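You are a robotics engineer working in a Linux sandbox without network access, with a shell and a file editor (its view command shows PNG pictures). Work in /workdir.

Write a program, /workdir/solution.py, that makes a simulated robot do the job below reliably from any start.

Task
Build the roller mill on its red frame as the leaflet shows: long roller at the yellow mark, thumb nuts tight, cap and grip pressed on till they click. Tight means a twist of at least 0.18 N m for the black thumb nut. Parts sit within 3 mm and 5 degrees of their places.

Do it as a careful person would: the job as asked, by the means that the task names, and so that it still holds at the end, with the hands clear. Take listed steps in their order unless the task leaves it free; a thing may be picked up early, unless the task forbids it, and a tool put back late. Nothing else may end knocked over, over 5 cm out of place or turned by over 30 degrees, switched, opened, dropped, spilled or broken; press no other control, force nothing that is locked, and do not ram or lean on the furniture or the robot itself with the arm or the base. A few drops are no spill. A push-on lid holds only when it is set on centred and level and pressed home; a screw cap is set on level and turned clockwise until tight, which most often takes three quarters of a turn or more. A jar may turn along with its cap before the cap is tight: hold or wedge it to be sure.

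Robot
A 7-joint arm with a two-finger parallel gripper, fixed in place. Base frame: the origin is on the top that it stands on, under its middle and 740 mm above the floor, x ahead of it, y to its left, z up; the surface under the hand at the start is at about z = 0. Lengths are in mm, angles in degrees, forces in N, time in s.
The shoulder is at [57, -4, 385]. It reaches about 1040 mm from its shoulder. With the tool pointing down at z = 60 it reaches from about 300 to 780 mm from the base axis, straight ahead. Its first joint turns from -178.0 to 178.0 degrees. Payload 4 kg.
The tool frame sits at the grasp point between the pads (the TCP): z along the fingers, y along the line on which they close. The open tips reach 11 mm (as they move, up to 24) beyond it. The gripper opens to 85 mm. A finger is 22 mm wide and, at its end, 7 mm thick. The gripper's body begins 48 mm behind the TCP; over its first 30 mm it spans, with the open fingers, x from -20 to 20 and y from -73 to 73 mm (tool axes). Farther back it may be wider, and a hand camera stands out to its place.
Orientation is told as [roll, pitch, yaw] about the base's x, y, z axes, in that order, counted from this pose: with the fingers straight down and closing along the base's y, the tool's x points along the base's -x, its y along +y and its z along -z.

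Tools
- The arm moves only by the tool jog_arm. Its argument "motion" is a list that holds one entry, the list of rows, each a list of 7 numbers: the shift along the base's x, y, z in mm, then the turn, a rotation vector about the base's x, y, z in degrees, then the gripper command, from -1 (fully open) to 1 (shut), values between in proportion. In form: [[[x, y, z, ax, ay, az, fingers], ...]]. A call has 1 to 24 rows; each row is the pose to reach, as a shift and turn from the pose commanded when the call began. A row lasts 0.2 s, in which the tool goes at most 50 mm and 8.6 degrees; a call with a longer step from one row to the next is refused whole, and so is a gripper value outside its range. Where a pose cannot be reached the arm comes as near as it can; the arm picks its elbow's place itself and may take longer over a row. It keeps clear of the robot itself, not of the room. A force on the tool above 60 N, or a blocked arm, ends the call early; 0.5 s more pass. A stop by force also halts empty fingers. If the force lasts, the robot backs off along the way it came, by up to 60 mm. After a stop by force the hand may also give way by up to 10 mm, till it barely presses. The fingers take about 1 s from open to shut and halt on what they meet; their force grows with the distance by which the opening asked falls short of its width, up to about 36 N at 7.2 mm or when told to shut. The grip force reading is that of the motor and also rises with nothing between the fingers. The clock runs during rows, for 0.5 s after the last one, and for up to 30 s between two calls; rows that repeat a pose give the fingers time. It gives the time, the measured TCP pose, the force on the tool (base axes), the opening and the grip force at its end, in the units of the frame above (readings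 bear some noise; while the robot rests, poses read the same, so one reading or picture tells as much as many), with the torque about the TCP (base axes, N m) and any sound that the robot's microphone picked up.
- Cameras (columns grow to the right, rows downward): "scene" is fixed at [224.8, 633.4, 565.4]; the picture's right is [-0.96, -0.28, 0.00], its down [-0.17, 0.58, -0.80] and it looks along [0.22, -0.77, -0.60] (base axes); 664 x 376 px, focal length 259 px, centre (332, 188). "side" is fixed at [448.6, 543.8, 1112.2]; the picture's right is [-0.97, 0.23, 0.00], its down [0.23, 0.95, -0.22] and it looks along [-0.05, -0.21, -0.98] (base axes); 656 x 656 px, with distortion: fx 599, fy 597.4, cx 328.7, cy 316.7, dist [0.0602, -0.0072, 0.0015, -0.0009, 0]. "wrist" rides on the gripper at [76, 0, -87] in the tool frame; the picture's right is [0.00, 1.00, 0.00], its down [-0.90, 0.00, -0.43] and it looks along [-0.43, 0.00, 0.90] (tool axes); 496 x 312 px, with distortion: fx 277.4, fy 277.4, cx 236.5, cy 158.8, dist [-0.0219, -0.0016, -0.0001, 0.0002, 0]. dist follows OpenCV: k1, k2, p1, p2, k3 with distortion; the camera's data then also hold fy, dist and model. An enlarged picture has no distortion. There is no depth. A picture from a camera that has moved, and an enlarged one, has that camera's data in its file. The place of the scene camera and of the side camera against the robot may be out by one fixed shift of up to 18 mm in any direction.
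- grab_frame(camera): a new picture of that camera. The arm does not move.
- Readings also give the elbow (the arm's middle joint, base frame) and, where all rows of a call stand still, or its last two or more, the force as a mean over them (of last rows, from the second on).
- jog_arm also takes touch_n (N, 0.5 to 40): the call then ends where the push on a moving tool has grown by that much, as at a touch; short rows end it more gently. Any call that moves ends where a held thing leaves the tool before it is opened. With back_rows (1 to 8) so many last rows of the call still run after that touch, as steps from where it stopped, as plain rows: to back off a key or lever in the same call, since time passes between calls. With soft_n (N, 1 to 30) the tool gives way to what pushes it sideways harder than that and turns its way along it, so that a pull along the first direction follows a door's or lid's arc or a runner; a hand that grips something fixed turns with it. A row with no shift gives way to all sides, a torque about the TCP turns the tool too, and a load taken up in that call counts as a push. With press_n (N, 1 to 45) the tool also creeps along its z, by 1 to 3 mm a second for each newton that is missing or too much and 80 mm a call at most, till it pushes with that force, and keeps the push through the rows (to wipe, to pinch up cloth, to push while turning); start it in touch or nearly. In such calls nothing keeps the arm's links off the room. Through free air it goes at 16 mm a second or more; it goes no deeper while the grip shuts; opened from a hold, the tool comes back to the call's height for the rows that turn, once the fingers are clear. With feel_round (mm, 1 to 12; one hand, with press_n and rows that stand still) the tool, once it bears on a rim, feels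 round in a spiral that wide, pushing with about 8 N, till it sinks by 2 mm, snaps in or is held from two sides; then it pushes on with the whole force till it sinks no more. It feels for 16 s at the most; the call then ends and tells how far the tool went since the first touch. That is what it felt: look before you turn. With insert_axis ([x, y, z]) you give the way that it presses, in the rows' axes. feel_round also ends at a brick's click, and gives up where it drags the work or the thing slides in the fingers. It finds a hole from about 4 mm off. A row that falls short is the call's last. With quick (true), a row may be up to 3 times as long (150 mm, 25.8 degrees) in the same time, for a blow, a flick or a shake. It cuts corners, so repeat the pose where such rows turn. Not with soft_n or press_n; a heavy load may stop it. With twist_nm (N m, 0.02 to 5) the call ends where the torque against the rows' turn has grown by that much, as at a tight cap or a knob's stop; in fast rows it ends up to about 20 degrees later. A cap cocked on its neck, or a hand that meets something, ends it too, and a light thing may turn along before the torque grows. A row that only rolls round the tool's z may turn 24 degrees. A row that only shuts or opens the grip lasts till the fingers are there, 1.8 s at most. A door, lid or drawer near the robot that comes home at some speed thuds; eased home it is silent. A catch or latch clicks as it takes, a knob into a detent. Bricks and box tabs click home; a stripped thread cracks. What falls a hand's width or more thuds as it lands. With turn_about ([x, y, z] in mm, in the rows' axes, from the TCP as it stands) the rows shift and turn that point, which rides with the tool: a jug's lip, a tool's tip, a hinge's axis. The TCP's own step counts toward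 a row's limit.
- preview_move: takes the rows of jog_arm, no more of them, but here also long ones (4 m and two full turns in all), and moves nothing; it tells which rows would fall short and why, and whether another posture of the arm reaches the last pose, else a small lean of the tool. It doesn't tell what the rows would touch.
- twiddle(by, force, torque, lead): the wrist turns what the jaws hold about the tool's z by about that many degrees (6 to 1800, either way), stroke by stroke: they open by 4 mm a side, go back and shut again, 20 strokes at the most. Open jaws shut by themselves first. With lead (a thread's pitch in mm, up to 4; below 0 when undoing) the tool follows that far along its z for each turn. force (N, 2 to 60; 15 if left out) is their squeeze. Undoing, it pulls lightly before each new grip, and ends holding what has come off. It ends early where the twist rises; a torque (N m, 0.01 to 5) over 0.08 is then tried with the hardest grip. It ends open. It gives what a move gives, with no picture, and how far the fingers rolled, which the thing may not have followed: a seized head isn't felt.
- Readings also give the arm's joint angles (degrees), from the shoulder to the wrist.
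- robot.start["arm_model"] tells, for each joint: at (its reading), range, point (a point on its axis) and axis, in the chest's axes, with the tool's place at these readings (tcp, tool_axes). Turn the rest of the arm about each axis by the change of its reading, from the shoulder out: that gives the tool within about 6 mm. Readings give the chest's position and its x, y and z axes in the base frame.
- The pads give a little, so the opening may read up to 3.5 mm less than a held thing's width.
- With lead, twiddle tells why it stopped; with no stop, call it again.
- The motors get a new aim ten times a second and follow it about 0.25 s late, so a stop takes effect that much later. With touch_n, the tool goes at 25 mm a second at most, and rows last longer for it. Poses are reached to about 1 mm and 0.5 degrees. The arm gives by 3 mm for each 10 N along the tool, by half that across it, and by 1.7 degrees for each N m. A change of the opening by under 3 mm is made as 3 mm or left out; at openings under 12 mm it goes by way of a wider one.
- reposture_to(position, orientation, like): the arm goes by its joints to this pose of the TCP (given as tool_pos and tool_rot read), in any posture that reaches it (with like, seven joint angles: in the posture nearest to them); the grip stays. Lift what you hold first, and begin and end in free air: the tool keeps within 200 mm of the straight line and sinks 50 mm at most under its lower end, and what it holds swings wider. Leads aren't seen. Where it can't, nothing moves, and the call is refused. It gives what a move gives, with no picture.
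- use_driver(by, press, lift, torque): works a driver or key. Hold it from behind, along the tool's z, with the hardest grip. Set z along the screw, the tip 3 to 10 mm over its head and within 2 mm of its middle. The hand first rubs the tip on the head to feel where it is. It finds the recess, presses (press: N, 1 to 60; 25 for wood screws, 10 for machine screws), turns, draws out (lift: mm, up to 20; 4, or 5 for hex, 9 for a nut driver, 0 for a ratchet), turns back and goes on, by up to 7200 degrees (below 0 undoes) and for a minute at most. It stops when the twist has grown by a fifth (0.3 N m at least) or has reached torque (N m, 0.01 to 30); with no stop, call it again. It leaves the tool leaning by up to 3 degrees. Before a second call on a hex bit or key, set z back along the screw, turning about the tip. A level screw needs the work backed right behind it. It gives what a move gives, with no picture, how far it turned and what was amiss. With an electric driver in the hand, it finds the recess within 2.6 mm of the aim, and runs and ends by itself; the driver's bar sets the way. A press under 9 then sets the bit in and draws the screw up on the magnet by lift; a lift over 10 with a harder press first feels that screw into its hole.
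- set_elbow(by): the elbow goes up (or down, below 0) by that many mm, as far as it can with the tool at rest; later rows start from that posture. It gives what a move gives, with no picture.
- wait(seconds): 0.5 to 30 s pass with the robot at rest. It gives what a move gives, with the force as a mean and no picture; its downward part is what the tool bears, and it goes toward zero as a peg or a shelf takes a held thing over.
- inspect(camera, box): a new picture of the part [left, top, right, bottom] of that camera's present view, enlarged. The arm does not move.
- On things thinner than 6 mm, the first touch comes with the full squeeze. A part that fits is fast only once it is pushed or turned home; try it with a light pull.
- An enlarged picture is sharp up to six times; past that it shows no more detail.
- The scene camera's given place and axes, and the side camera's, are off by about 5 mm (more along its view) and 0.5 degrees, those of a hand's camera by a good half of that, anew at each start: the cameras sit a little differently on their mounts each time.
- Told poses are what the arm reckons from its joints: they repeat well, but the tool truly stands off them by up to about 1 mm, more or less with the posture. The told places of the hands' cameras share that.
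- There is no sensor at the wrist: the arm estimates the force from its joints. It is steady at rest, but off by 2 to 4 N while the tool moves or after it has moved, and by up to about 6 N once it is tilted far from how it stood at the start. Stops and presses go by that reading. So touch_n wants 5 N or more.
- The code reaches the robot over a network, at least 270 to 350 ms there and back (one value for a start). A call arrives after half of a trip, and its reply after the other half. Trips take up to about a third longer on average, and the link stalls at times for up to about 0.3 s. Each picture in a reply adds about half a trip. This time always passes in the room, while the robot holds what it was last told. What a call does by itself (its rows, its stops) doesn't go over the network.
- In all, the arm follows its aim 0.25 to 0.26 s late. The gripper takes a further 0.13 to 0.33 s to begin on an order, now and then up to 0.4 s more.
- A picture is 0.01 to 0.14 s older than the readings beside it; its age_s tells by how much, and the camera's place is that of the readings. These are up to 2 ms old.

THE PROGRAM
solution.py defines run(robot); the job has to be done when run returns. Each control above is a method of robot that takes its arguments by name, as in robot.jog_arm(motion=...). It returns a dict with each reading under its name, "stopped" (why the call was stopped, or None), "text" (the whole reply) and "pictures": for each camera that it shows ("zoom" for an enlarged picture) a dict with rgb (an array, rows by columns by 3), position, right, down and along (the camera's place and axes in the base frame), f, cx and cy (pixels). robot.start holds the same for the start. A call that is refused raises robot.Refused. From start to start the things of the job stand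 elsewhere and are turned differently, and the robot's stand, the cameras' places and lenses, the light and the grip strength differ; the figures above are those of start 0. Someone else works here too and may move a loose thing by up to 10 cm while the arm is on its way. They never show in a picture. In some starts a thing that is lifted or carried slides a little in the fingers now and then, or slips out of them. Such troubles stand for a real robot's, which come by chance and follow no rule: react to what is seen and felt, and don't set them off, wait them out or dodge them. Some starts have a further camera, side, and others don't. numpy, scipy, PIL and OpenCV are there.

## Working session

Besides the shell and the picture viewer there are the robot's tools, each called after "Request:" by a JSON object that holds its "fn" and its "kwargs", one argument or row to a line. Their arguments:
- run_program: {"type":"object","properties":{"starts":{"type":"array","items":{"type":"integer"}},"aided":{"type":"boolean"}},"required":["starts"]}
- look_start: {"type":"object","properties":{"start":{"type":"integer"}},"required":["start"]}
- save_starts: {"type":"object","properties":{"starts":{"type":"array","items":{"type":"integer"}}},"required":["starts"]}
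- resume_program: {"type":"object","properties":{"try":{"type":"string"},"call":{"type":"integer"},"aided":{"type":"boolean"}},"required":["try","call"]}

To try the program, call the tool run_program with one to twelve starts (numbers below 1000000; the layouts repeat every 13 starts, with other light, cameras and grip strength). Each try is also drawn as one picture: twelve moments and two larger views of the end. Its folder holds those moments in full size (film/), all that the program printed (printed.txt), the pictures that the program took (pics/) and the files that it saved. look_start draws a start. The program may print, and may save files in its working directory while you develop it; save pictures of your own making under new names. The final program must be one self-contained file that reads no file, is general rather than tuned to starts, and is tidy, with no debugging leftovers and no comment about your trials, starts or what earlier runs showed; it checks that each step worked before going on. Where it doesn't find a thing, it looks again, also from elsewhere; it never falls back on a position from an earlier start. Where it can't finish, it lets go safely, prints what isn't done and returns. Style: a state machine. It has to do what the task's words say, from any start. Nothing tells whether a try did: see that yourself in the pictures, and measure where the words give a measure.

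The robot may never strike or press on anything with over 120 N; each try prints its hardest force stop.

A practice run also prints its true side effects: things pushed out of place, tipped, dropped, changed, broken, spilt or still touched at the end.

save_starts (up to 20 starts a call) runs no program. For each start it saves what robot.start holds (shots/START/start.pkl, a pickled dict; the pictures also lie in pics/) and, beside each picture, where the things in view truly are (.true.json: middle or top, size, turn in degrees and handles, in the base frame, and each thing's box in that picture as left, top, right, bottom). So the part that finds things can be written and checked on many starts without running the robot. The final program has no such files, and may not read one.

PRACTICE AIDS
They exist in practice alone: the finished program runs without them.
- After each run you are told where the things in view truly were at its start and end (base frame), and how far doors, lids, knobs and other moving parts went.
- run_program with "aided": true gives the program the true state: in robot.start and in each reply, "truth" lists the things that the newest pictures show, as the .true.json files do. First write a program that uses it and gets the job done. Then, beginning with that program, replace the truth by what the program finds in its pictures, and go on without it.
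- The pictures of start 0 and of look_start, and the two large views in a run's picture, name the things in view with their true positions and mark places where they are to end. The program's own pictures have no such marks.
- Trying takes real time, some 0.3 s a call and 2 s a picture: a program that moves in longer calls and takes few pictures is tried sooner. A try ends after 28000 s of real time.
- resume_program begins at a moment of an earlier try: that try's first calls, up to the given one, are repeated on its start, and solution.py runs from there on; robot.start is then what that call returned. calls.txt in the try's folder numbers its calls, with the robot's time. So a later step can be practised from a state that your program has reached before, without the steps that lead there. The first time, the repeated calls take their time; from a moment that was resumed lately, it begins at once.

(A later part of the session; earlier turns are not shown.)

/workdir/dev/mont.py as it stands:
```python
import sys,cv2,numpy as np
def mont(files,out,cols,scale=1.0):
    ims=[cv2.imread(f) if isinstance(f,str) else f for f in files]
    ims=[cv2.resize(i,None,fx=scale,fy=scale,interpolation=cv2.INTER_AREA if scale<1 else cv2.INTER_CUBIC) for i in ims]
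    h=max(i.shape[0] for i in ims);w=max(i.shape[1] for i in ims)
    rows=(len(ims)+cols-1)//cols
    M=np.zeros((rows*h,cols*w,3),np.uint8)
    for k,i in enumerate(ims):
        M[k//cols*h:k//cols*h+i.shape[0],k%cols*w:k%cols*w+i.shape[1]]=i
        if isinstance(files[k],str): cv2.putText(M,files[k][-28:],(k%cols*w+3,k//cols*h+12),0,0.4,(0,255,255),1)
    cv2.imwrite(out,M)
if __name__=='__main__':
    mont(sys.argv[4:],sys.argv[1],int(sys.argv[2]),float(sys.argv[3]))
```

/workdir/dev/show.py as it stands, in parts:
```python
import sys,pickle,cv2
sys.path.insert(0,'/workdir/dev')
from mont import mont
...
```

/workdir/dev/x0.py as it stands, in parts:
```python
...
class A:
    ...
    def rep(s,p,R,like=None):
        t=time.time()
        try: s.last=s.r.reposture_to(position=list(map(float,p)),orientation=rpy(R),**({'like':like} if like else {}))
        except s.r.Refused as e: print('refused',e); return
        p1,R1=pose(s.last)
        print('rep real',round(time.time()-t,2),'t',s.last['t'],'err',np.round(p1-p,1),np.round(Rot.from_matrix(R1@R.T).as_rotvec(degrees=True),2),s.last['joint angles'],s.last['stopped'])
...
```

View /workdir/view/a.png

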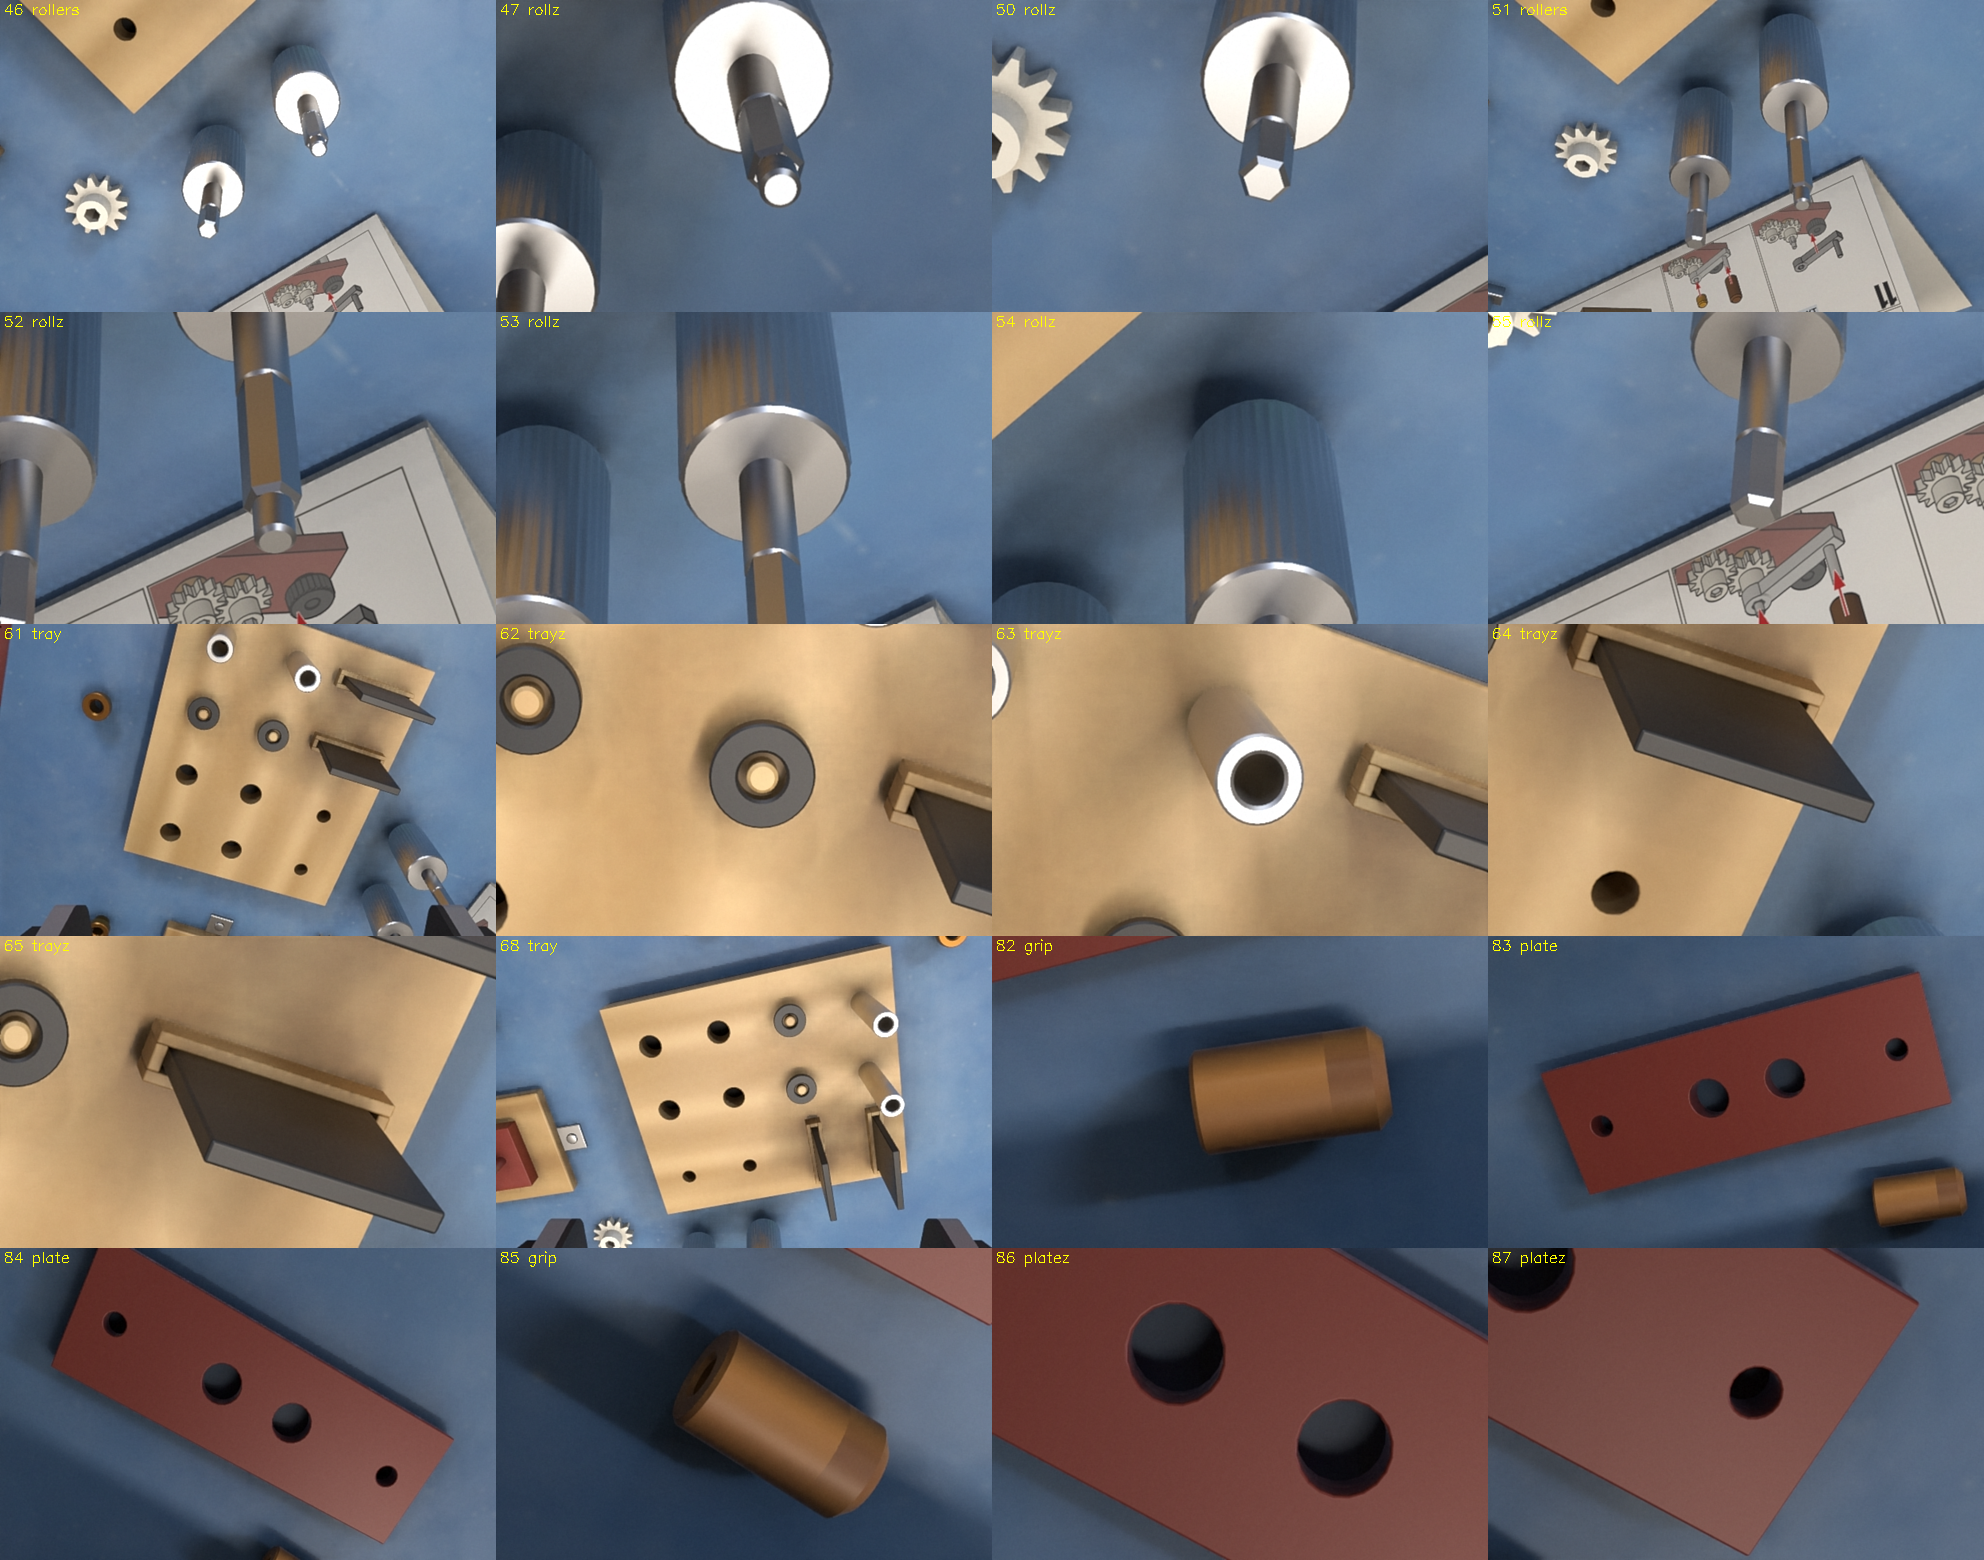

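```bash
cd /workdir; mkdir -p src; cat > src/a_geometry.py <<'E'
"""Builds the roller mill from its leaflet, as a state machine.

Lengths are in mm, angles in degrees, forces in N. Poses are 4 x 4 matrices.
Every thing is found by fitting the edges of its model to pictures of the hand camera.
"""
from dataclasses import dataclass, field
from functools import cached_property, lru_cache
from itertools import product

import cv2
import numpy as np
from scipy.spatial.transform import Rotation

# ---------------------------------------------------------------- geometry

UP = np.array([0.0, 0.0, 1.0])


def rigid(turn=None, at=(0, 0, 0)):
    pose = np.eye(4)
    pose[:3, 3] = at
    if turn is not None:
        pose[:3, :3] = turn
    return pose


def shift(x=0.0, y=0.0, z=0.0):
    return rigid(at=(x, y, z))


def spin(x=0.0, y=0.0, z=0.0):
    """A turn by this rotation vector."""
    return rigid(Rotation.from_rotvec([x, y, z], degrees=True).as_matrix())


def nudge(six):
    return shift(*six[:3]) @ spin(*six[3:])


def inverse(pose):
    return rigid(pose[:3, :3].T, -pose[:3, :3].T @ pose[:3, 3])


def apply(pose, points):
    return np.asarray(points, float) @ pose[:3, :3].T + pose[:3, 3]


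def rotvec(pose):
    return Rotation.from_matrix(pose[:3, :3]).as_rotvec(degrees=True)


def norm(vector):
    return np.linalg.norm(vector, axis=-1)


def unit(vector):
    return np.asarray(vector, float) / np.maximum(norm(vector), 1e-9)[..., None]


def wrap(angle, period=360.0):
    return (angle + period / 2) % period - period / 2


def bearing(vector):
    return np.degrees(np.arctan2(vector[1], vector[0]))


def heading(angle):
    return np.array([np.cos(np.radians(angle)), np.sin(np.radians(angle)), 0.0])


def angle_between(a, b):
    return np.degrees(np.arccos(np.clip(unit(a) @ unit(b), -1, 1)))


def swing(a, b):
    """The shortest turn that takes direction a to direction b."""
    return spin(*(unit(np.cross(a, b)) * angle_between(a, b)))


def turned_about(pose, point, turn):
    return shift(*point) @ turn @ shift(*-np.asarray(point)) @ pose


def steps(low, high, step):
    return np.linspace(low, high, max(2, int(abs(high - low) / step + 1.87)))


E
cat > src/b_shape.py <<'E'
# ---------------------------------------------------------------- shapes


class Shape:
    """A model made of upright cylinders and blocks, with the edges that a picture shows of it."""

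    def __init__(self, step=1.0):
        self.step = step
        self.cylinders, self.blocks, self.flanks = [], [], []
        self.points, self.tangents = np.zeros((0, 3)), np.zeros((0, 3))

    def trace(self, points, tangents):
        self.points = np.vstack([self.points, points])
        self.tangents = np.vstack([self.tangents, np.broadcast_to(tangents, points.shape)])
        return self

    def line(self, a, b):
        a, b = np.array(a, float), np.array(b, float)
        count = max(2, int(norm(b - a) / self.step + 0.37))
        return self.trace(a + np.outer((np.arange(count) + 0.5) / count, b - a), unit(b - a))

    def outline(self, corners, z):
        for a, b in zip(corners, np.roll(corners, 1, axis=0)):
            self.line((*a, z), (*b, z))
        return self

    def rectangle(self, x0, x1, y0, y1, z):
        return self.outline([(x0, y0), (x1, y0), (x1, y1), (x0, y1)], z)

    def hexagon(self, flats, z, down_to=None):
        """A hexagon with a corner on the x axis."""
        corners = [heading(60 * k)[:2] * flats / np.sqrt(3) for k in range(6)]
        for corner in corners if down_to is not None else ():
            self.line((*corner, z), (*corner, down_to))
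        return self.outline(corners, z)

    def ring(self, radius, z, x=0.0, y=0.0):
        count = max(20, int(2 * np.pi * radius / self.step))
        radial = np.array([heading(a) for a in np.arange(count) * 360 / count])
        return self.trace(radial * radius + (x, y, z), np.cross(UP, radial))

    def core(self, radius, z0, z1, x=0.0, y=0.0):
        self.cylinders.append((x, y, radius, z0, z1))
        return self

    def cylinder(self, radius, z0, z1, x=0.0, y=0.0, top=0.0, foot=0.0):
        """A cylinder whose ends may be bevelled."""
        self.flanks.append((x, y, radius, z0 + foot, z1 - top))
        self.core(radius, z0 + foot, z1 - top, x, y)
        self.ring(radius, z0 + foot, x, y).ring(radius, z1 - top, x, y)
        if top:
            self.core(radius - top, z1 - top, z1, x, y).ring(radius - top, z1, x, y)
        if foot:
            self.core(radius - foot, z0, z0 + foot, x, y).ring(radius - foot, z0, x, y)
        return self

    def solid(self, x0, x1, y0, y1, z0, z1):
        self.blocks.append(np.sort([(x0, y0, z0), (x1, y1, z1)], axis=0))
        return self

    def block(self, x0, x1, y0, y1, z0, z1):
        for x, y in product((x0, x1), (y0, y1)):
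            self.line((x, y, z0), (x, y, z1))
        return self.solid(x0, x1, y0, y1, z0, z1).rectangle(x0, x1, y0, y1, z0).rectangle(x0, x1, y0, y1, z1)

    def edges(self, eye):
        """Points and directions of the edges that are seen from this place."""
        points, tangents = [self.points], [self.tangents]
        for x, y, radius, z0, z1 in self.flanks:
            away = eye[:2] - (x, y)
            if norm(away) > 1.2 * radius:
                heights = steps(z0, z1, self.step)[1:-1]
                for side in (-1, 1):
                    rim = heading(bearing(away) + side * np.degrees(np.arccos(radius / norm(away))))
                    points.append(rim * radius + (x, y, 0) + np.outer(heights, UP))
                    tangents.append(np.tile(UP, (len(heights), 1)))
        points, tangents = np.vstack(points), np.vstack(tangents)
        seen = ~self.hides(points, eye) & (abs(np.sum(unit(eye - points) * tangents, axis=1)) < 0.97)
        return points[seen], tangents[seen]

    def hides(self, points, eye, grow=-0.08):
        """Whether the shape lies between each point and the eye."""
        ray = eye - points
        ray[ray == 0] = 1e-9
        hidden = np.zeros(len(points), bool)
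        for low, high in self.blocks:
            a, b = (low - grow - points) / ray, (high + grow - points) / ray
            hidden |= np.maximum(np.minimum(a, b).max(1), 0) < np.minimum(np.maximum(a, b).min(1), 1)
        square = np.sum(ray[:, :2] ** 2, axis=1)
        for x, y, radius, z0, z1 in self.cylinders:
            off = points[:, :2] - (x, y)
            nearest = -np.sum(off * ray[:, :2], axis=1) / square
            half = np.sqrt(np.maximum(nearest ** 2 - (np.sum(off ** 2, axis=1) - (radius + grow) ** 2) / square, 0))
            a, b = (z0 - grow - points[:, 2]) / ray[:, 2], (z1 + grow - points[:, 2]) / ray[:, 2]
            enter = np.maximum(np.maximum(nearest - half, np.minimum(a, b)), 0)
            hidden |= enter < np.minimum(np.minimum(nearest + half, np.maximum(a, b)), 1)
        return hidden

    def distance(self, points):
        """How far each point lies outside the shape."""
        gaps = [abs(points - (low + high) / 2) - (high - low) / 2 for low, high in self.blocks]
        gaps += [np.stack([norm(points[:, :2] - (x, y)) - radius, abs(points[:, 2] - (z0 + z1) / 2) - (z1 - z0) / 2], 1)
                 for x, y, radius, z0, z1 in self.cylinders]
        return np.min([norm(np.maximum(gap, 0)) + np.minimum(gap.max(1), 0) for gap in gaps], axis=0)

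    @cached_property
    def hulls(self):
        """For each solid, points that span it."""
        circle = np.array([heading(a) for a in range(0, 360, 20)])
        return [np.array(list(product(*box.T))) for box in self.blocks] + [
            np.vstack([circle * radius + (x, y, z0), circle * radius + (x, y, z1)])
            for x, y, radius, z0, z1 in self.cylinders]

    @cached_property
    def skin(self):
        """Points all over the surface."""
        step, patches = max(3.0, 2 * self.step), []
        for (low, high), face in product(self.blocks, range(3)):
            axes = [(low[k], high[k]) if k == face else steps(low[k], high[k], step) for k in range(3)]
            patches.append(np.stack(np.meshgrid(*axes), -1).reshape(-1, 3))
        for x, y, radius, z0, z1 in self.cylinders:
            circle = np.array([heading(a) for a in steps(0, 360, min(30, np.degrees(step / radius)))])
            patches += [circle * radius + (x, y, z) for z in steps(z0, z1, step)]
            patches += [circle * r + (x, y, z) for r in steps(0, radius, 2 * step)[1:-1] for z in (z0, z1)]
        points = np.vstack(patches)
        return points[self.distance(points) > -0.5]


E
cat > src/d_fit.py <<'E'
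# ---------------------------------------------------------------- pictures and edge fitting


class View:
    """An undistorted picture and the pose of its camera (x right, y down, z along)."""

    def __init__(self, picture, correction):
        axes = np.array([picture["right"], picture["down"], picture["along"]]).T
        self.told = rigid(Rotation.from_matrix(axes).as_matrix(), picture["position"])
        self.pose = self.told @ correction
        self.eye = self.pose[:3, 3]
        self.rgb = np.asarray(picture["rgb"], np.float32)
        self.focal, self.centre = picture["f"], np.array([picture["cx"], picture["cy"]]) - 0.5
        self.size = np.array(self.rgb.shape[1::-1])
        self.fields = {}

    def pixels(self, in_camera):
        return in_camera[:, :2] / np.maximum(in_camera[:, 2:], 1.0) * self.focal + self.centre

    def project(self, points):
        return self.pixels(apply(inverse(self.pose), np.atleast_2d(points)))

    def covers(self, pixels, border=3):
        return np.all((pixels > border) & (pixels < self.size - 1 - border), axis=-1)

    def on_level(self, pixel, z):
        """The point at this height that a pixel shows."""
        ray = self.pose[:3, :3] @ np.r_[(np.asarray(pixel) - self.centre) / self.focal, 1]
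        return self.eye + ray * (z - self.eye[2]) / ray[2]

    def field(self, blur):
        """The colour structure tensor (xx, yy, xy), in units of the picture's grain."""
        if blur not in self.fields:
            smooth = cv2.GaussianBlur(np.sqrt(self.rgb + 6), (0, 0), blur)
            gx, gy = cv2.Scharr(smooth, -1, 1, 0) / 32, cv2.Scharr(smooth, -1, 0, 1) / 32
            tensor = np.dstack([(gx * gx).sum(2), (gy * gy).sum(2), (gx * gy).sum(2)])
            grain = 6 * np.median(tensor[..., 0] + tensor[..., 1]) + (0.08 / blur) ** 2
            self.fields[blur] = (tensor / grain).astype(np.float32)
        return self.fields[blur]


def sample(image, pixels):
    pixels = np.atleast_3d(pixels.astype(np.float32)) if pixels.ndim == 3 else pixels.astype(np.float32)[:, None]
    return cv2.remap(image, pixels, None, cv2.INTER_LINEAR, borderMode=cv2.BORDER_CONSTANT)


def seen_edges(view, shape, in_camera, blockers=()):
    """The shape's unhidden edge points, their pixels and their normals in the picture."""
    points, tangents = shape.edges(inverse(in_camera)[:3, 3])
    pixels = view.pixels(apply(in_camera, points))
    along = unit(view.pixels(apply(in_camera, points + 0.2 * tangents)) - pixels)
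    free = view.covers(pixels)
    for other, pose in blockers:
        to_other = inverse(pose) @ view.pose
        free[free] = ~other.hides(apply(to_other @ in_camera, points[free]), to_other[:3, 3], 0.4)
    return points[free], pixels[free], along[free, ::-1] * (1, -1)


def edge_offsets(view, pixels, normals, reach):
    """How far along each normal the likeliest edge lies, and how clear it is (0 to 1)."""
    offsets = np.arange(-np.ceil(2 * reach) - 1, np.ceil(2 * reach) + 1.5, 1.0)
    tensor = sample(view.field(1.0), pixels[:, None] + offsets[:, None] * normals[:, None])
    nx, ny = normals[:, :1], normals[:, 1:]
    across = np.maximum(tensor[..., 0] * nx * nx + tensor[..., 1] * ny * ny + 2 * tensor[..., 2] * nx * ny, 0)
    total = tensor[..., 0] + tensor[..., 1]
    strength = np.sqrt(across)
    before, here, after = strength[:, :-2], strength[:, 1:-1], strength[:, 2:]
    clear = (across / (total + 1) * (across / (total + 1e-6)) ** 3)[:, 1:-1] * ((here >= before) & (here > after))
    place = offsets[1:-1] + np.clip(0.5 * (before - after) / np.minimum(before - 2 * here + after, -1e-6), -0.5, 0.5)
    best = np.argmax(clear * (here + 1e-6) ** 0.25 * np.exp(-0.5 * (place / reach) ** 2), axis=1)
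    rows = np.arange(len(pixels))
    return place[rows, best], clear[rows, best]


def adjust(terms, spread, reaches=(4, 3, 2, 1.5, 1.2, 1, 1)):
    """Finds the parameters that lay models on their edges.

    A term is (view, shape, function from the parameters to the shape's pose in the camera, blockers);
    spread tells how far each parameter may lie from zero. Gives the parameters and each term's match.
    """
    spread = np.asarray(spread, float)
    values, matches = np.zeros(len(spread)), []
    for reach in reaches:
        normal, right, matches = np.diag(spread ** -2.0), -values * spread ** -2.0, []
        for view, shape, place, blockers in terms:
            points, pixels, normals = seen_edges(view, shape, place(values), blockers)
            if len(points) < 8:
                matches.append(0.0)
                continue
            offsets, clear = edge_offsets(view, pixels, normals, reach)
            slopes = np.array([np.sum((view.pixels(apply(place(values + 0.01 * e), points)) - pixels) * normals, 1) / 0.01
                               for e in np.eye(len(spread))]).T
            weights = clear / (1 + (offsets / (0.7 * reach)) ** 2) ** 2 * min(1, 150 / len(points)) / reach ** 2
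            normal += slopes.T @ (slopes * weights[:, None])
            right += slopes.T @ (offsets * weights)
            matches.append(float(np.mean(clear * np.exp(-0.5 * (offsets / 1.2) ** 2))))
        values = values + np.linalg.solve(normal, right)
    return values, matches


def slide(view, shape, pose, reach, blockers=(), blur=1.6):
    """Slides the shape's edges over the picture by up to reach (mm); gives the best score and its pixel shift."""
    _, pixels, normals = seen_edges(view, shape, inverse(view.pose) @ pose, blockers)
    if len(pixels) < 12:
        return 0.0, np.zeros(2)
    every = max(1, len(pixels) // 160)
    pixels, normals = pixels[::every], normals[::every]
    stride = max(1, int(blur))
    span = int(min(reach * view.focal / norm(pose[:3, 3] - view.eye), 250) / stride) + 1
    tensor = view.field(blur)[::stride, ::stride]
    total = tensor[..., 0] + tensor[..., 1] + 2
    cosine, sine = (np.pad(part / total, span + 1) for part in (tensor[..., 0] - tensor[..., 1], 2 * tensor[..., 2]))
    score = np.zeros((2 * span + 1, 2 * span + 1), np.float32)
    for (u, v), (nx, ny) in zip(np.rint(pixels / stride).astype(int) + 1, normals.astype(np.float32)):
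        window = np.s_[v:v + 2 * span + 1, u:u + 2 * span + 1]
        score += (nx * nx - ny * ny) * cosine[window] + 2 * nx * ny * sine[window]
    v, u = np.unravel_index(np.argmax(score), score.shape)
    return float(score[v, u] / len(pixels)), (np.array([u, v]) - span) * float(stride)


E
cat > dev/meas.py <<'E'
import sys,pickle,numpy as np,cv2
for f in ('a_geometry','b_shape','d_fit'): exec(open(f'/workdir/src/{f}.py').read())
sys.path.insert(0,'/workdir/dev')
from mont import mont
np.set_printoptions(precision=2,suppress=True,linewidth=170)
def draw(view,shape,T,sc=2,im=None,col=(0,255,0),blockers=()):
    if im is None: im=cv2.resize(np.clip(view.rgb,0,255).astype(np.uint8)[...,::-1],None,fx=sc,fy=sc,interpolation=cv2.INTER_CUBIC)
    _,px,_=seen_edges(view,shape,inverse(view.pose)@T,blockers)
    for u,v in px: cv2.circle(im,(int(((u+.5)*sc-.5)*16),int(((v+.5)*sc-.5)*16)),12,col,-1,cv2.LINE_AA,4)
    return im
def geofit(views,make,G,free,T,fix=np.eye(4),pspread=(5,5,1,.01,.01,5),fit_fix=False,view_spread=(.4,.4,.4,.03,.03,.03),reaches=(8,6,5,4,3,3,2,2,1.5,1.2,1,1,1),gs=2):
    """free geometry fit; each group of views with the same camera pose has own small pose error"""
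    keys=[];gid=[]
    for v in views:
        k=tuple(np.round(v.told[:3,3]/3))
        if k not in keys: keys.append(k)
        gid.append(keys.index(k))
    n=len(free); sp=np.r_[[gs]*n,pspread,([3,3,3,.4,.4,.4] if fit_fix else [1e-4]*6),list(view_spread)*len(keys)]
    x=np.zeros(len(sp))
    def geo(x): return {**G,**{k:G[k]+x[i] for i,k in enumerate(free)}}
    def place(x,j): return inverse(views[j].told@fix@nudge(x[n+6:n+12])@nudge(x[n+12+6*gid[j]:n+18+6*gid[j]]))@T@nudge(x[n:n+6])
    for reach in reaches:
        N=np.diag(sp**-2.);b=-x*sp**-2.;ms=[]
        shapes=[make(**geo(x))]+[make(**geo(x+1e-4*np.eye(len(x))[i])) for i in range(n)]
        for j,v in enumerate(views):
            C=place(x,j); pts,px,nr=seen_edges(v,shapes[0],C)
            if len(pts)<8: ms.append(0);continue
            off,cl=edge_offsets(v,px,nr,reach); J=np.zeros((len(pts),len(x)))
            for i in list(range(n,n+12))+list(range(n+12+6*gid[j],n+18+6*gid[j])):
                J[:,i]=np.sum((v.pixels(apply(place(x+1e-3*np.eye(len(x))[i],j),pts))-px)*nr,1)/1e-3
            from scipy.spatial import cKDTree
            for i in range(n):
                p2,_=shapes[i+1].edges(inverse(C)[:3,3]); d,k=cKDTree(p2).query(pts)
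                J[:,i]=np.where(d<1e-3,np.sum((v.pixels(apply(C,p2[k]))-px)*nr,1)/1e-4,0)
            w=cl/(1+(off/(.7*reach))**2)**2/reach**2*.3
            N+=J.T@(J*w[:,None]);b+=J.T@(off*w);ms.append(np.mean(cl*np.exp(-.5*(off/1.2)**2)))
        x=x+np.linalg.solve(N,b)
    sd=np.sqrt(np.diag(np.linalg.inv(N)))
    print('match',np.array(ms)); print(' '.join(f'{k}={geo(x)[k]:.2f}({sd[i]:.2f})' for i,k in enumerate(free)))
    To=T@nudge(x[n:n+6]); print('pose',To[:3,3],rotvec(To),'fix',x[n+6:n+12]); 
    if len(keys)>3: print('viewerr',x[n+12:].reshape(-1,6)[:,:3].tolist().__repr__()[:0],np.round(x[n+12:].reshape(-1,6)[:,:3],2).tolist())
    ims=[]
    for j,v in enumerate(views): ims.append(draw(v,make(**geo(x)),v.pose@place(x,j)))
    return geo(x),To,fix@nudge(x[n+6:n+12]),ims
E
cat > dev/m1.py <<'E'
exec(open('/workdir/dev/meas.py').read())
L=pickle.load(open('/workdir/runs/010_start8/log.pkl','rb'))
V=[View(l['pic'],np.eye(4)) for l in L]
v=V[0]
for name,px,z in (('hole',(218,121),30),('hole',(262,128),30),('board',(107,31),14),('board',(100,157),14),('board',(359,200),14),('board',(390,82),14),('red',(137,68),30),('red',(129,143),30),('red',(342,177),30),('red',(353,104),30),('rod',(131,141),130),('rod',(342,177),130)): print(name,v.on_level(px,z))
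v=V[68]
for name,px,z in (('c',(600-496,1010-936),28),('c',(890-496,946-936),28),('c',(908-496,1171-936),28),('c',(668-496,1214-936),28),('h',(650-496,1046-936),28),('h',(718-496,1031-936),28),('h',(669-496,1109-936),28),('h',(734-496,1097-936),28),('h',(689-496,1176-936),28),('h',(750-496,1165-936),28),('w',(790-496,1020-936),41),('w',(801-496,1089-936),41)): print(name,v.on_level(px,z))
v=V[1]
for px in ((615,0),(641,0),(590,180),(635,187),(606,175),(622,176)): print('slot',v.on_level((px[0]-496,px[1]),38))
v=V[2]
for px in ((1069,170),(1062,222),(1168,235),(1176,187),(1122,177),(1075,215),(1157,228)): print('mark',v.on_level((px[0]-992,px[1]),14))
E
python3 dev/m1.py
```

```text
hole [355.45 217.64  30.  ]
hole [321.56 217.1   30.  ]
board [446.12 170.05  14.  ]
board [445.67 266.08  14.  ]
board [229.48 265.65  14.  ]
board [230.48 169.11  14.  ]
red [419.38 189.88  30.  ]
red [420.68 246.13  30.  ]
red [251.97 244.28  30.  ]
red [257.61 187.73  30.  ]
rod [402.36 216.9  130.  ]
rod [274.38 216.88 130.  ]
c [535.69 327.01  28.  ]
c [752.26 334.53  28.  ]
c [759.52 147.26  28.  ]
c [542.34 139.63  28.  ]
h [565.72 293.84  28.  ]
h [619.94 296.18  28.  ]
h [567.75 240.06  28.  ]
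h [622.29 241.17  28.  ]
h [570.02 175.33  28.  ]
h [624.61 176.93  28.  ]
w [674.58 297.89  41.  ]
w [675.98 243.49  41.  ]
slot [305.82 199.98  38.  ]
slot [299.46 198.87  38.  ]
slot [302.95 246.24  38.  ]
slot [291.03 246.07  38.  ]
slot [299.11 244.21  38.  ]
slot [294.97 243.76  38.  ]
mark [373.87 251.07  14.  ]
mark [373.91 265.84  14.  ]
mark [344.62 264.48  14.  ]
mark [344.54 250.72  14.  ]
mark [359.43 250.51  14.  ]
mark [370.64 263.26  14.  ]
mark [347.91 263.03  14.  ]
```

```bash
cd /workdir; cat > dev/m2.py <<'E'
exec(open('/workdir/dev/meas.py').read())
L=pickle.load(open('/workdir/runs/010_start8/log.pkl','rb'))
V=[View(l['pic'],np.eye(4)) for l in L]
def frame(bx,by,bz,rx,ry,rz,hx,hr,px,pz,pr,pc,sx,so,si,sy,syi,sz,mx,mw,m0,m1):
    s=Shape(1.5).solid(-bx,bx,-by,by,0,bz).rectangle(-bx,bx,-by,by,bz-0.5).block(-rx,rx,-ry,ry,bz,rz)
    for k in (-1,1):
        s.ring(hr,rz,k*hx).core(4,rz,pz-10,k*px).cylinder(pr,pz-10,pz,k*px,top=pc)
        s.block(k*sx-so,k*sx+so,-sy,sy,rz,sz).rectangle(k*sx-si,k*sx+si,-syi,syi,sz)
    s.rectangle(mx-mw,mx+mw,m0,m1,bz)
    return s
G=dict(bx=108,by=48,bz=14,rx=83,ry=28,rz=30,hx=17,hr=8.3,px=64,pz=130,pr=4,pc=1,sx=41,so=6,si=3,sy=28,syi=25.5,sz=38,mx=20,mw=14.5,m0=30,m1=47)
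g,T,fix,ims=geofit(V[0:30],frame,G,list(G),shift(338,217,0)@spin(z=0.5),fit_fix=True,reaches=(20,16,12,10,8,8,6,6,5,4,3,3,2,2,1.5,1.2,1,1,1))
pickle.dump((fix,T),open('/workdir/dev/fix8.pkl','wb'))
mont([ims[i] for i in (0,1,2,8,12,15)],'/workdir/view/a.png',2,1)
E
time python3 dev/m2.py
```

```text
match [0.65 0.44 0.52 0.54 0.5  0.57 0.7  0.53 0.63 0.63 0.41 0.66 0.44 0.37 0.48 0.36 0.21 0.39 0.54 0.51 0.46 0.49 0.37 0.3  0.54 0.46 0.48 0.53 0.41 0.43]
bx=105.23(0.65) by=49.47(0.31) bz=13.34(1.09) rx=83.21(0.52) ry=28.76(0.18) rz=29.66(1.03) hx=17.58(0.12) hr=8.56(0.07) px=65.14(0.42) pz=127.88(1.07) pr=3.45(0.06) pc=0.28(0.09) sx=41.18(0.25) so=2.42(0.03) si=1.39(0.04) sy=28.30(0.19) syi=25.32(0.18) sz=40.87(1.01) mx=21.47(0.16) mw=14.81(0.12) m0=28.93(0.19) m1=46.24(0.29)
pose [339.82 218.7   -0.06] [ 0.   -0.    0.03] fix [ 0.2  -1.26 -1.54 -0.37 -0.31 -0.17]
viewerr  [[0.52, -0.39, -0.29], [-0.1, 0.61, 0.77], [-0.38, -0.61, -0.9], [0.65, 0.04, -0.04], [-0.68, 0.33, 0.44]]
real	0m34.156s
user	1m6.137s
sys	0m0.362s
```

View /workdir/view/a.png

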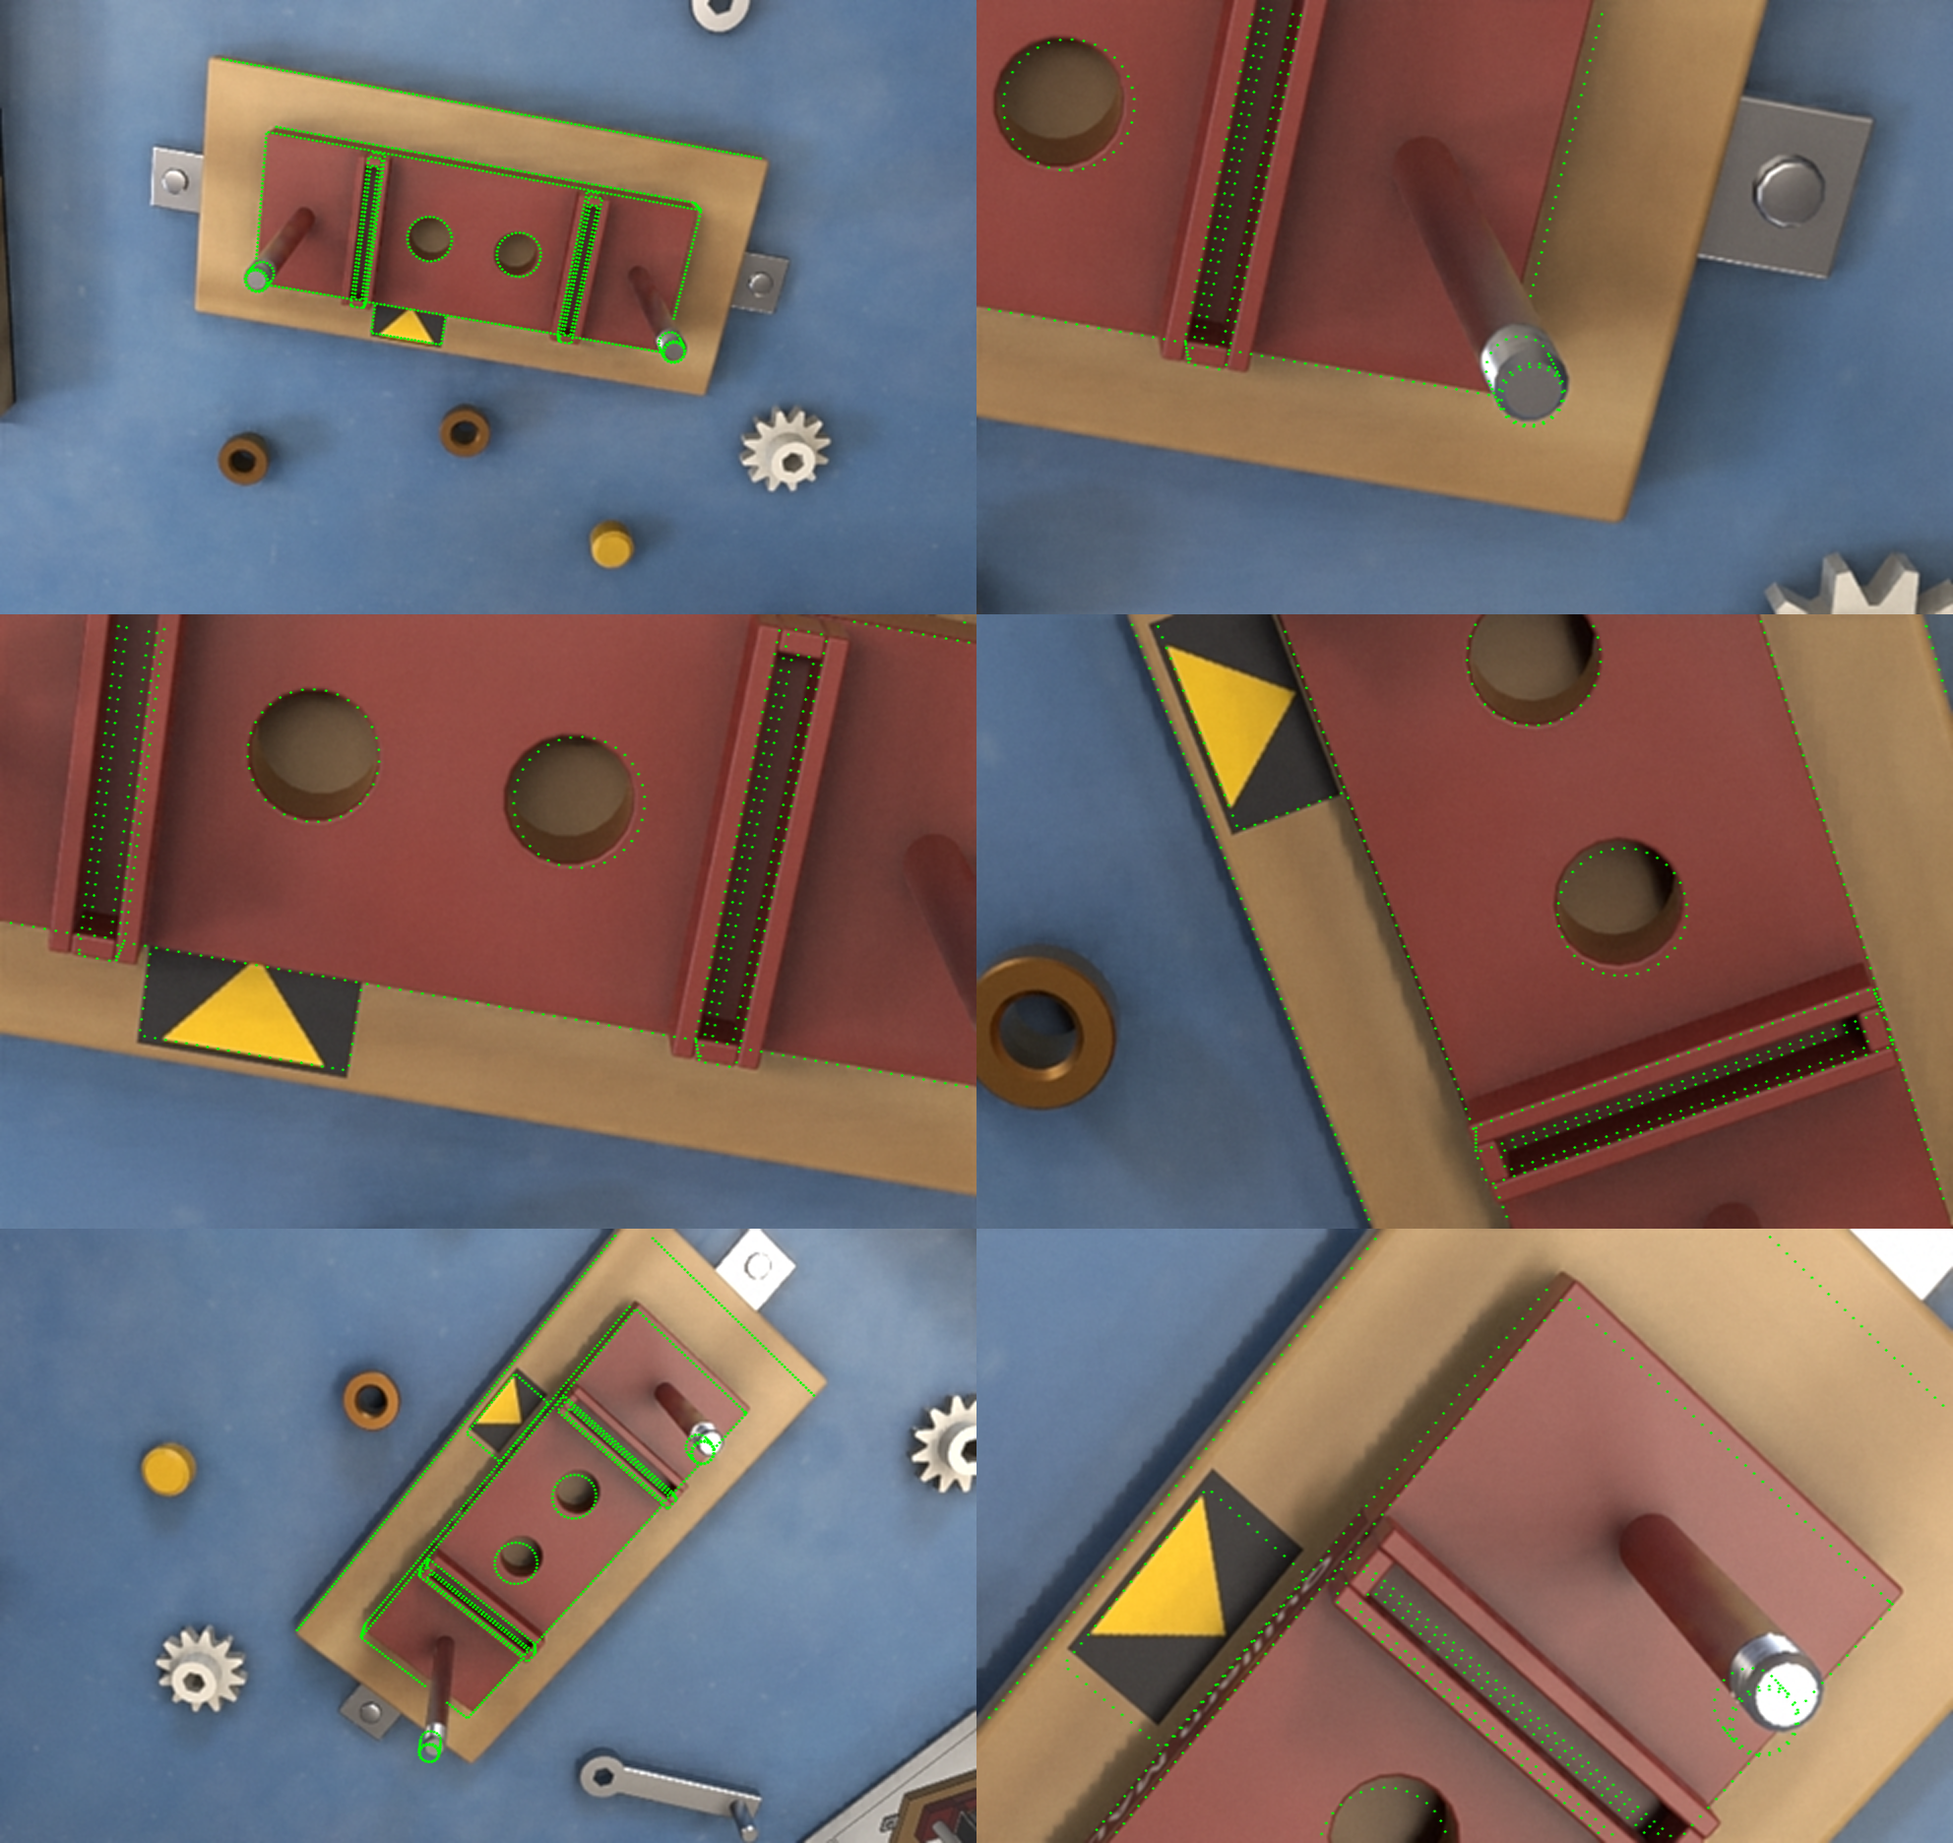

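```bash
cd /workdir; cat > dev/m3.py <<'E'
exec(open('/workdir/dev/meas.py').read())
from scipy.optimize import least_squares
L=pickle.load(open('/workdir/runs/010_start8/log.pkl','rb'))
V=[View(l['pic'],np.eye(4)) for l in L]
def centre(v,p,radii,reach=12):
    s=Shape(0.5)
    for r in radii: s.ring(r,0)
    T=shift(*p); sc,d=slide(v,s,T,reach,blur=2.0)
    T=shift(*v.on_level(v.project(p)[0]+d,p[2]))
    x,m=adjust([(v,s,lambda x:inverse(v.pose)@T@shift(*x),())],[2,2,8])
    q=T[:3,3]+x
    return v.project(q)[0],m[0]
P={'h1':([355.5,217.5,30],[8.4],[2,8,14,20,26]),'h2':([321.5,217.2,30],[8.4],[2,8,14,20,26]),
 'bush':([330,303,18],[10.5,6.5],[30,31,32]),'gear':([187,291,20],[9],[39,40,41,4]),
 'cap':(V[33].on_level((786-496,808-624),14),[7],[33,34,35])}
obs=[]
for k,(p,r,idx) in P.items():
    for i in idx:
        px,m=centre(V[i],np.array(p,float),r); obs.append((k,i,px)); print(k,i,px,round(m,2))
keys=list(P)
def res(x):
    r=[]
    for k,i,px in obs:
        v=V[i]; q=x[6+3*keys.index(k):9+3*keys.index(k)]; c=apply(inverse(v.told@nudge(x[:6])),q[None])
        r+=list((v.pixels(c)[0]-px)*c[0,2]/v.focal)
    r+=[(x[6+8]-18)*.5,(x[6+11]-20)*.5]
    return np.array(r)
s=least_squares(res,np.r_[np.zeros(6),np.concatenate([P[k][0] for k in keys])],loss='soft_l1',f_scale=.3)
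print(s.x[:6],s.x[6:].reshape(-1,3)); print(res(s.x)); print(np.sqrt(np.diag(np.linalg.inv(s.jac.T@s.jac)))[:6]*.2)
pickle.dump(nudge(s.x[:6]),open('/workdir/dev/fix8.pkl','wb'))
E
export OMP_NUM_THREADS=1 OPENBLAS_NUM_THREADS=1; time python3 dev/m3.py
```

```text
h1 2 [158.91  71.14] 0.91
h1 8 [282.41  21.27] 0.89
h1 14 [382.94 106.31] 0.93
h1 20 [358.2  229.56] 0.94
h1 26 [263.92 275.91] 0.92
h2 2 [288.49  93.85] 0.94
h2 8 [325.24 145.59] 0.91
h2 14 [297.82 203.82] 0.92
h2 20 [233.32 208.03] 0.95
h2 26 [199.9  169.42] 0.92
bush 30 [273.05 166.88] 0.92
bush 31 [272.92 208.  ] 0.73
bush 32 [275.58 184.55] 0.97
gear 39 [268.67 174.44] 0.91
gear 40 [272.13 212.91] 0.94
gear 41 [270.93 185.48] 0.8
gear 4 [387.14 239.19] 0.66
cap 33 [289.48 185.48] 0.84
cap 34 [293.23 197.63] 0.74
cap 35 [266.57 195.29] 0.88
[-1.58 -1.72 -6.12 -0.57 -0.23 -0.08] [[359.08 219.05  31.8 ]
 [325.12 219.07  31.72]
 [332.   302.11  18.44]
 [188.31 290.11  20.05]
 [254.99 349.69  14.41]]
[-0.02 -0.01  0.    0.17  0.   -0.11  0.13 -0.06 -0.27  0.03  0.04  0.01  0.07  0.13 -0.03 -0.16  0.13 -0.09 -0.22  0.1   0.08  0.09 -0.02 -0.07  0.02 -0.09  0.06  0.02
 -0.22 -0.15  0.1   0.19  0.08  0.    0.   -0.   -0.05 -0.03  0.01  0.06  0.22  0.03]
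[0.6  0.74 0.76 0.14 0.1  0.11]
real	0m1.568s
user	0m1.156s
sys	0m0.349s
```

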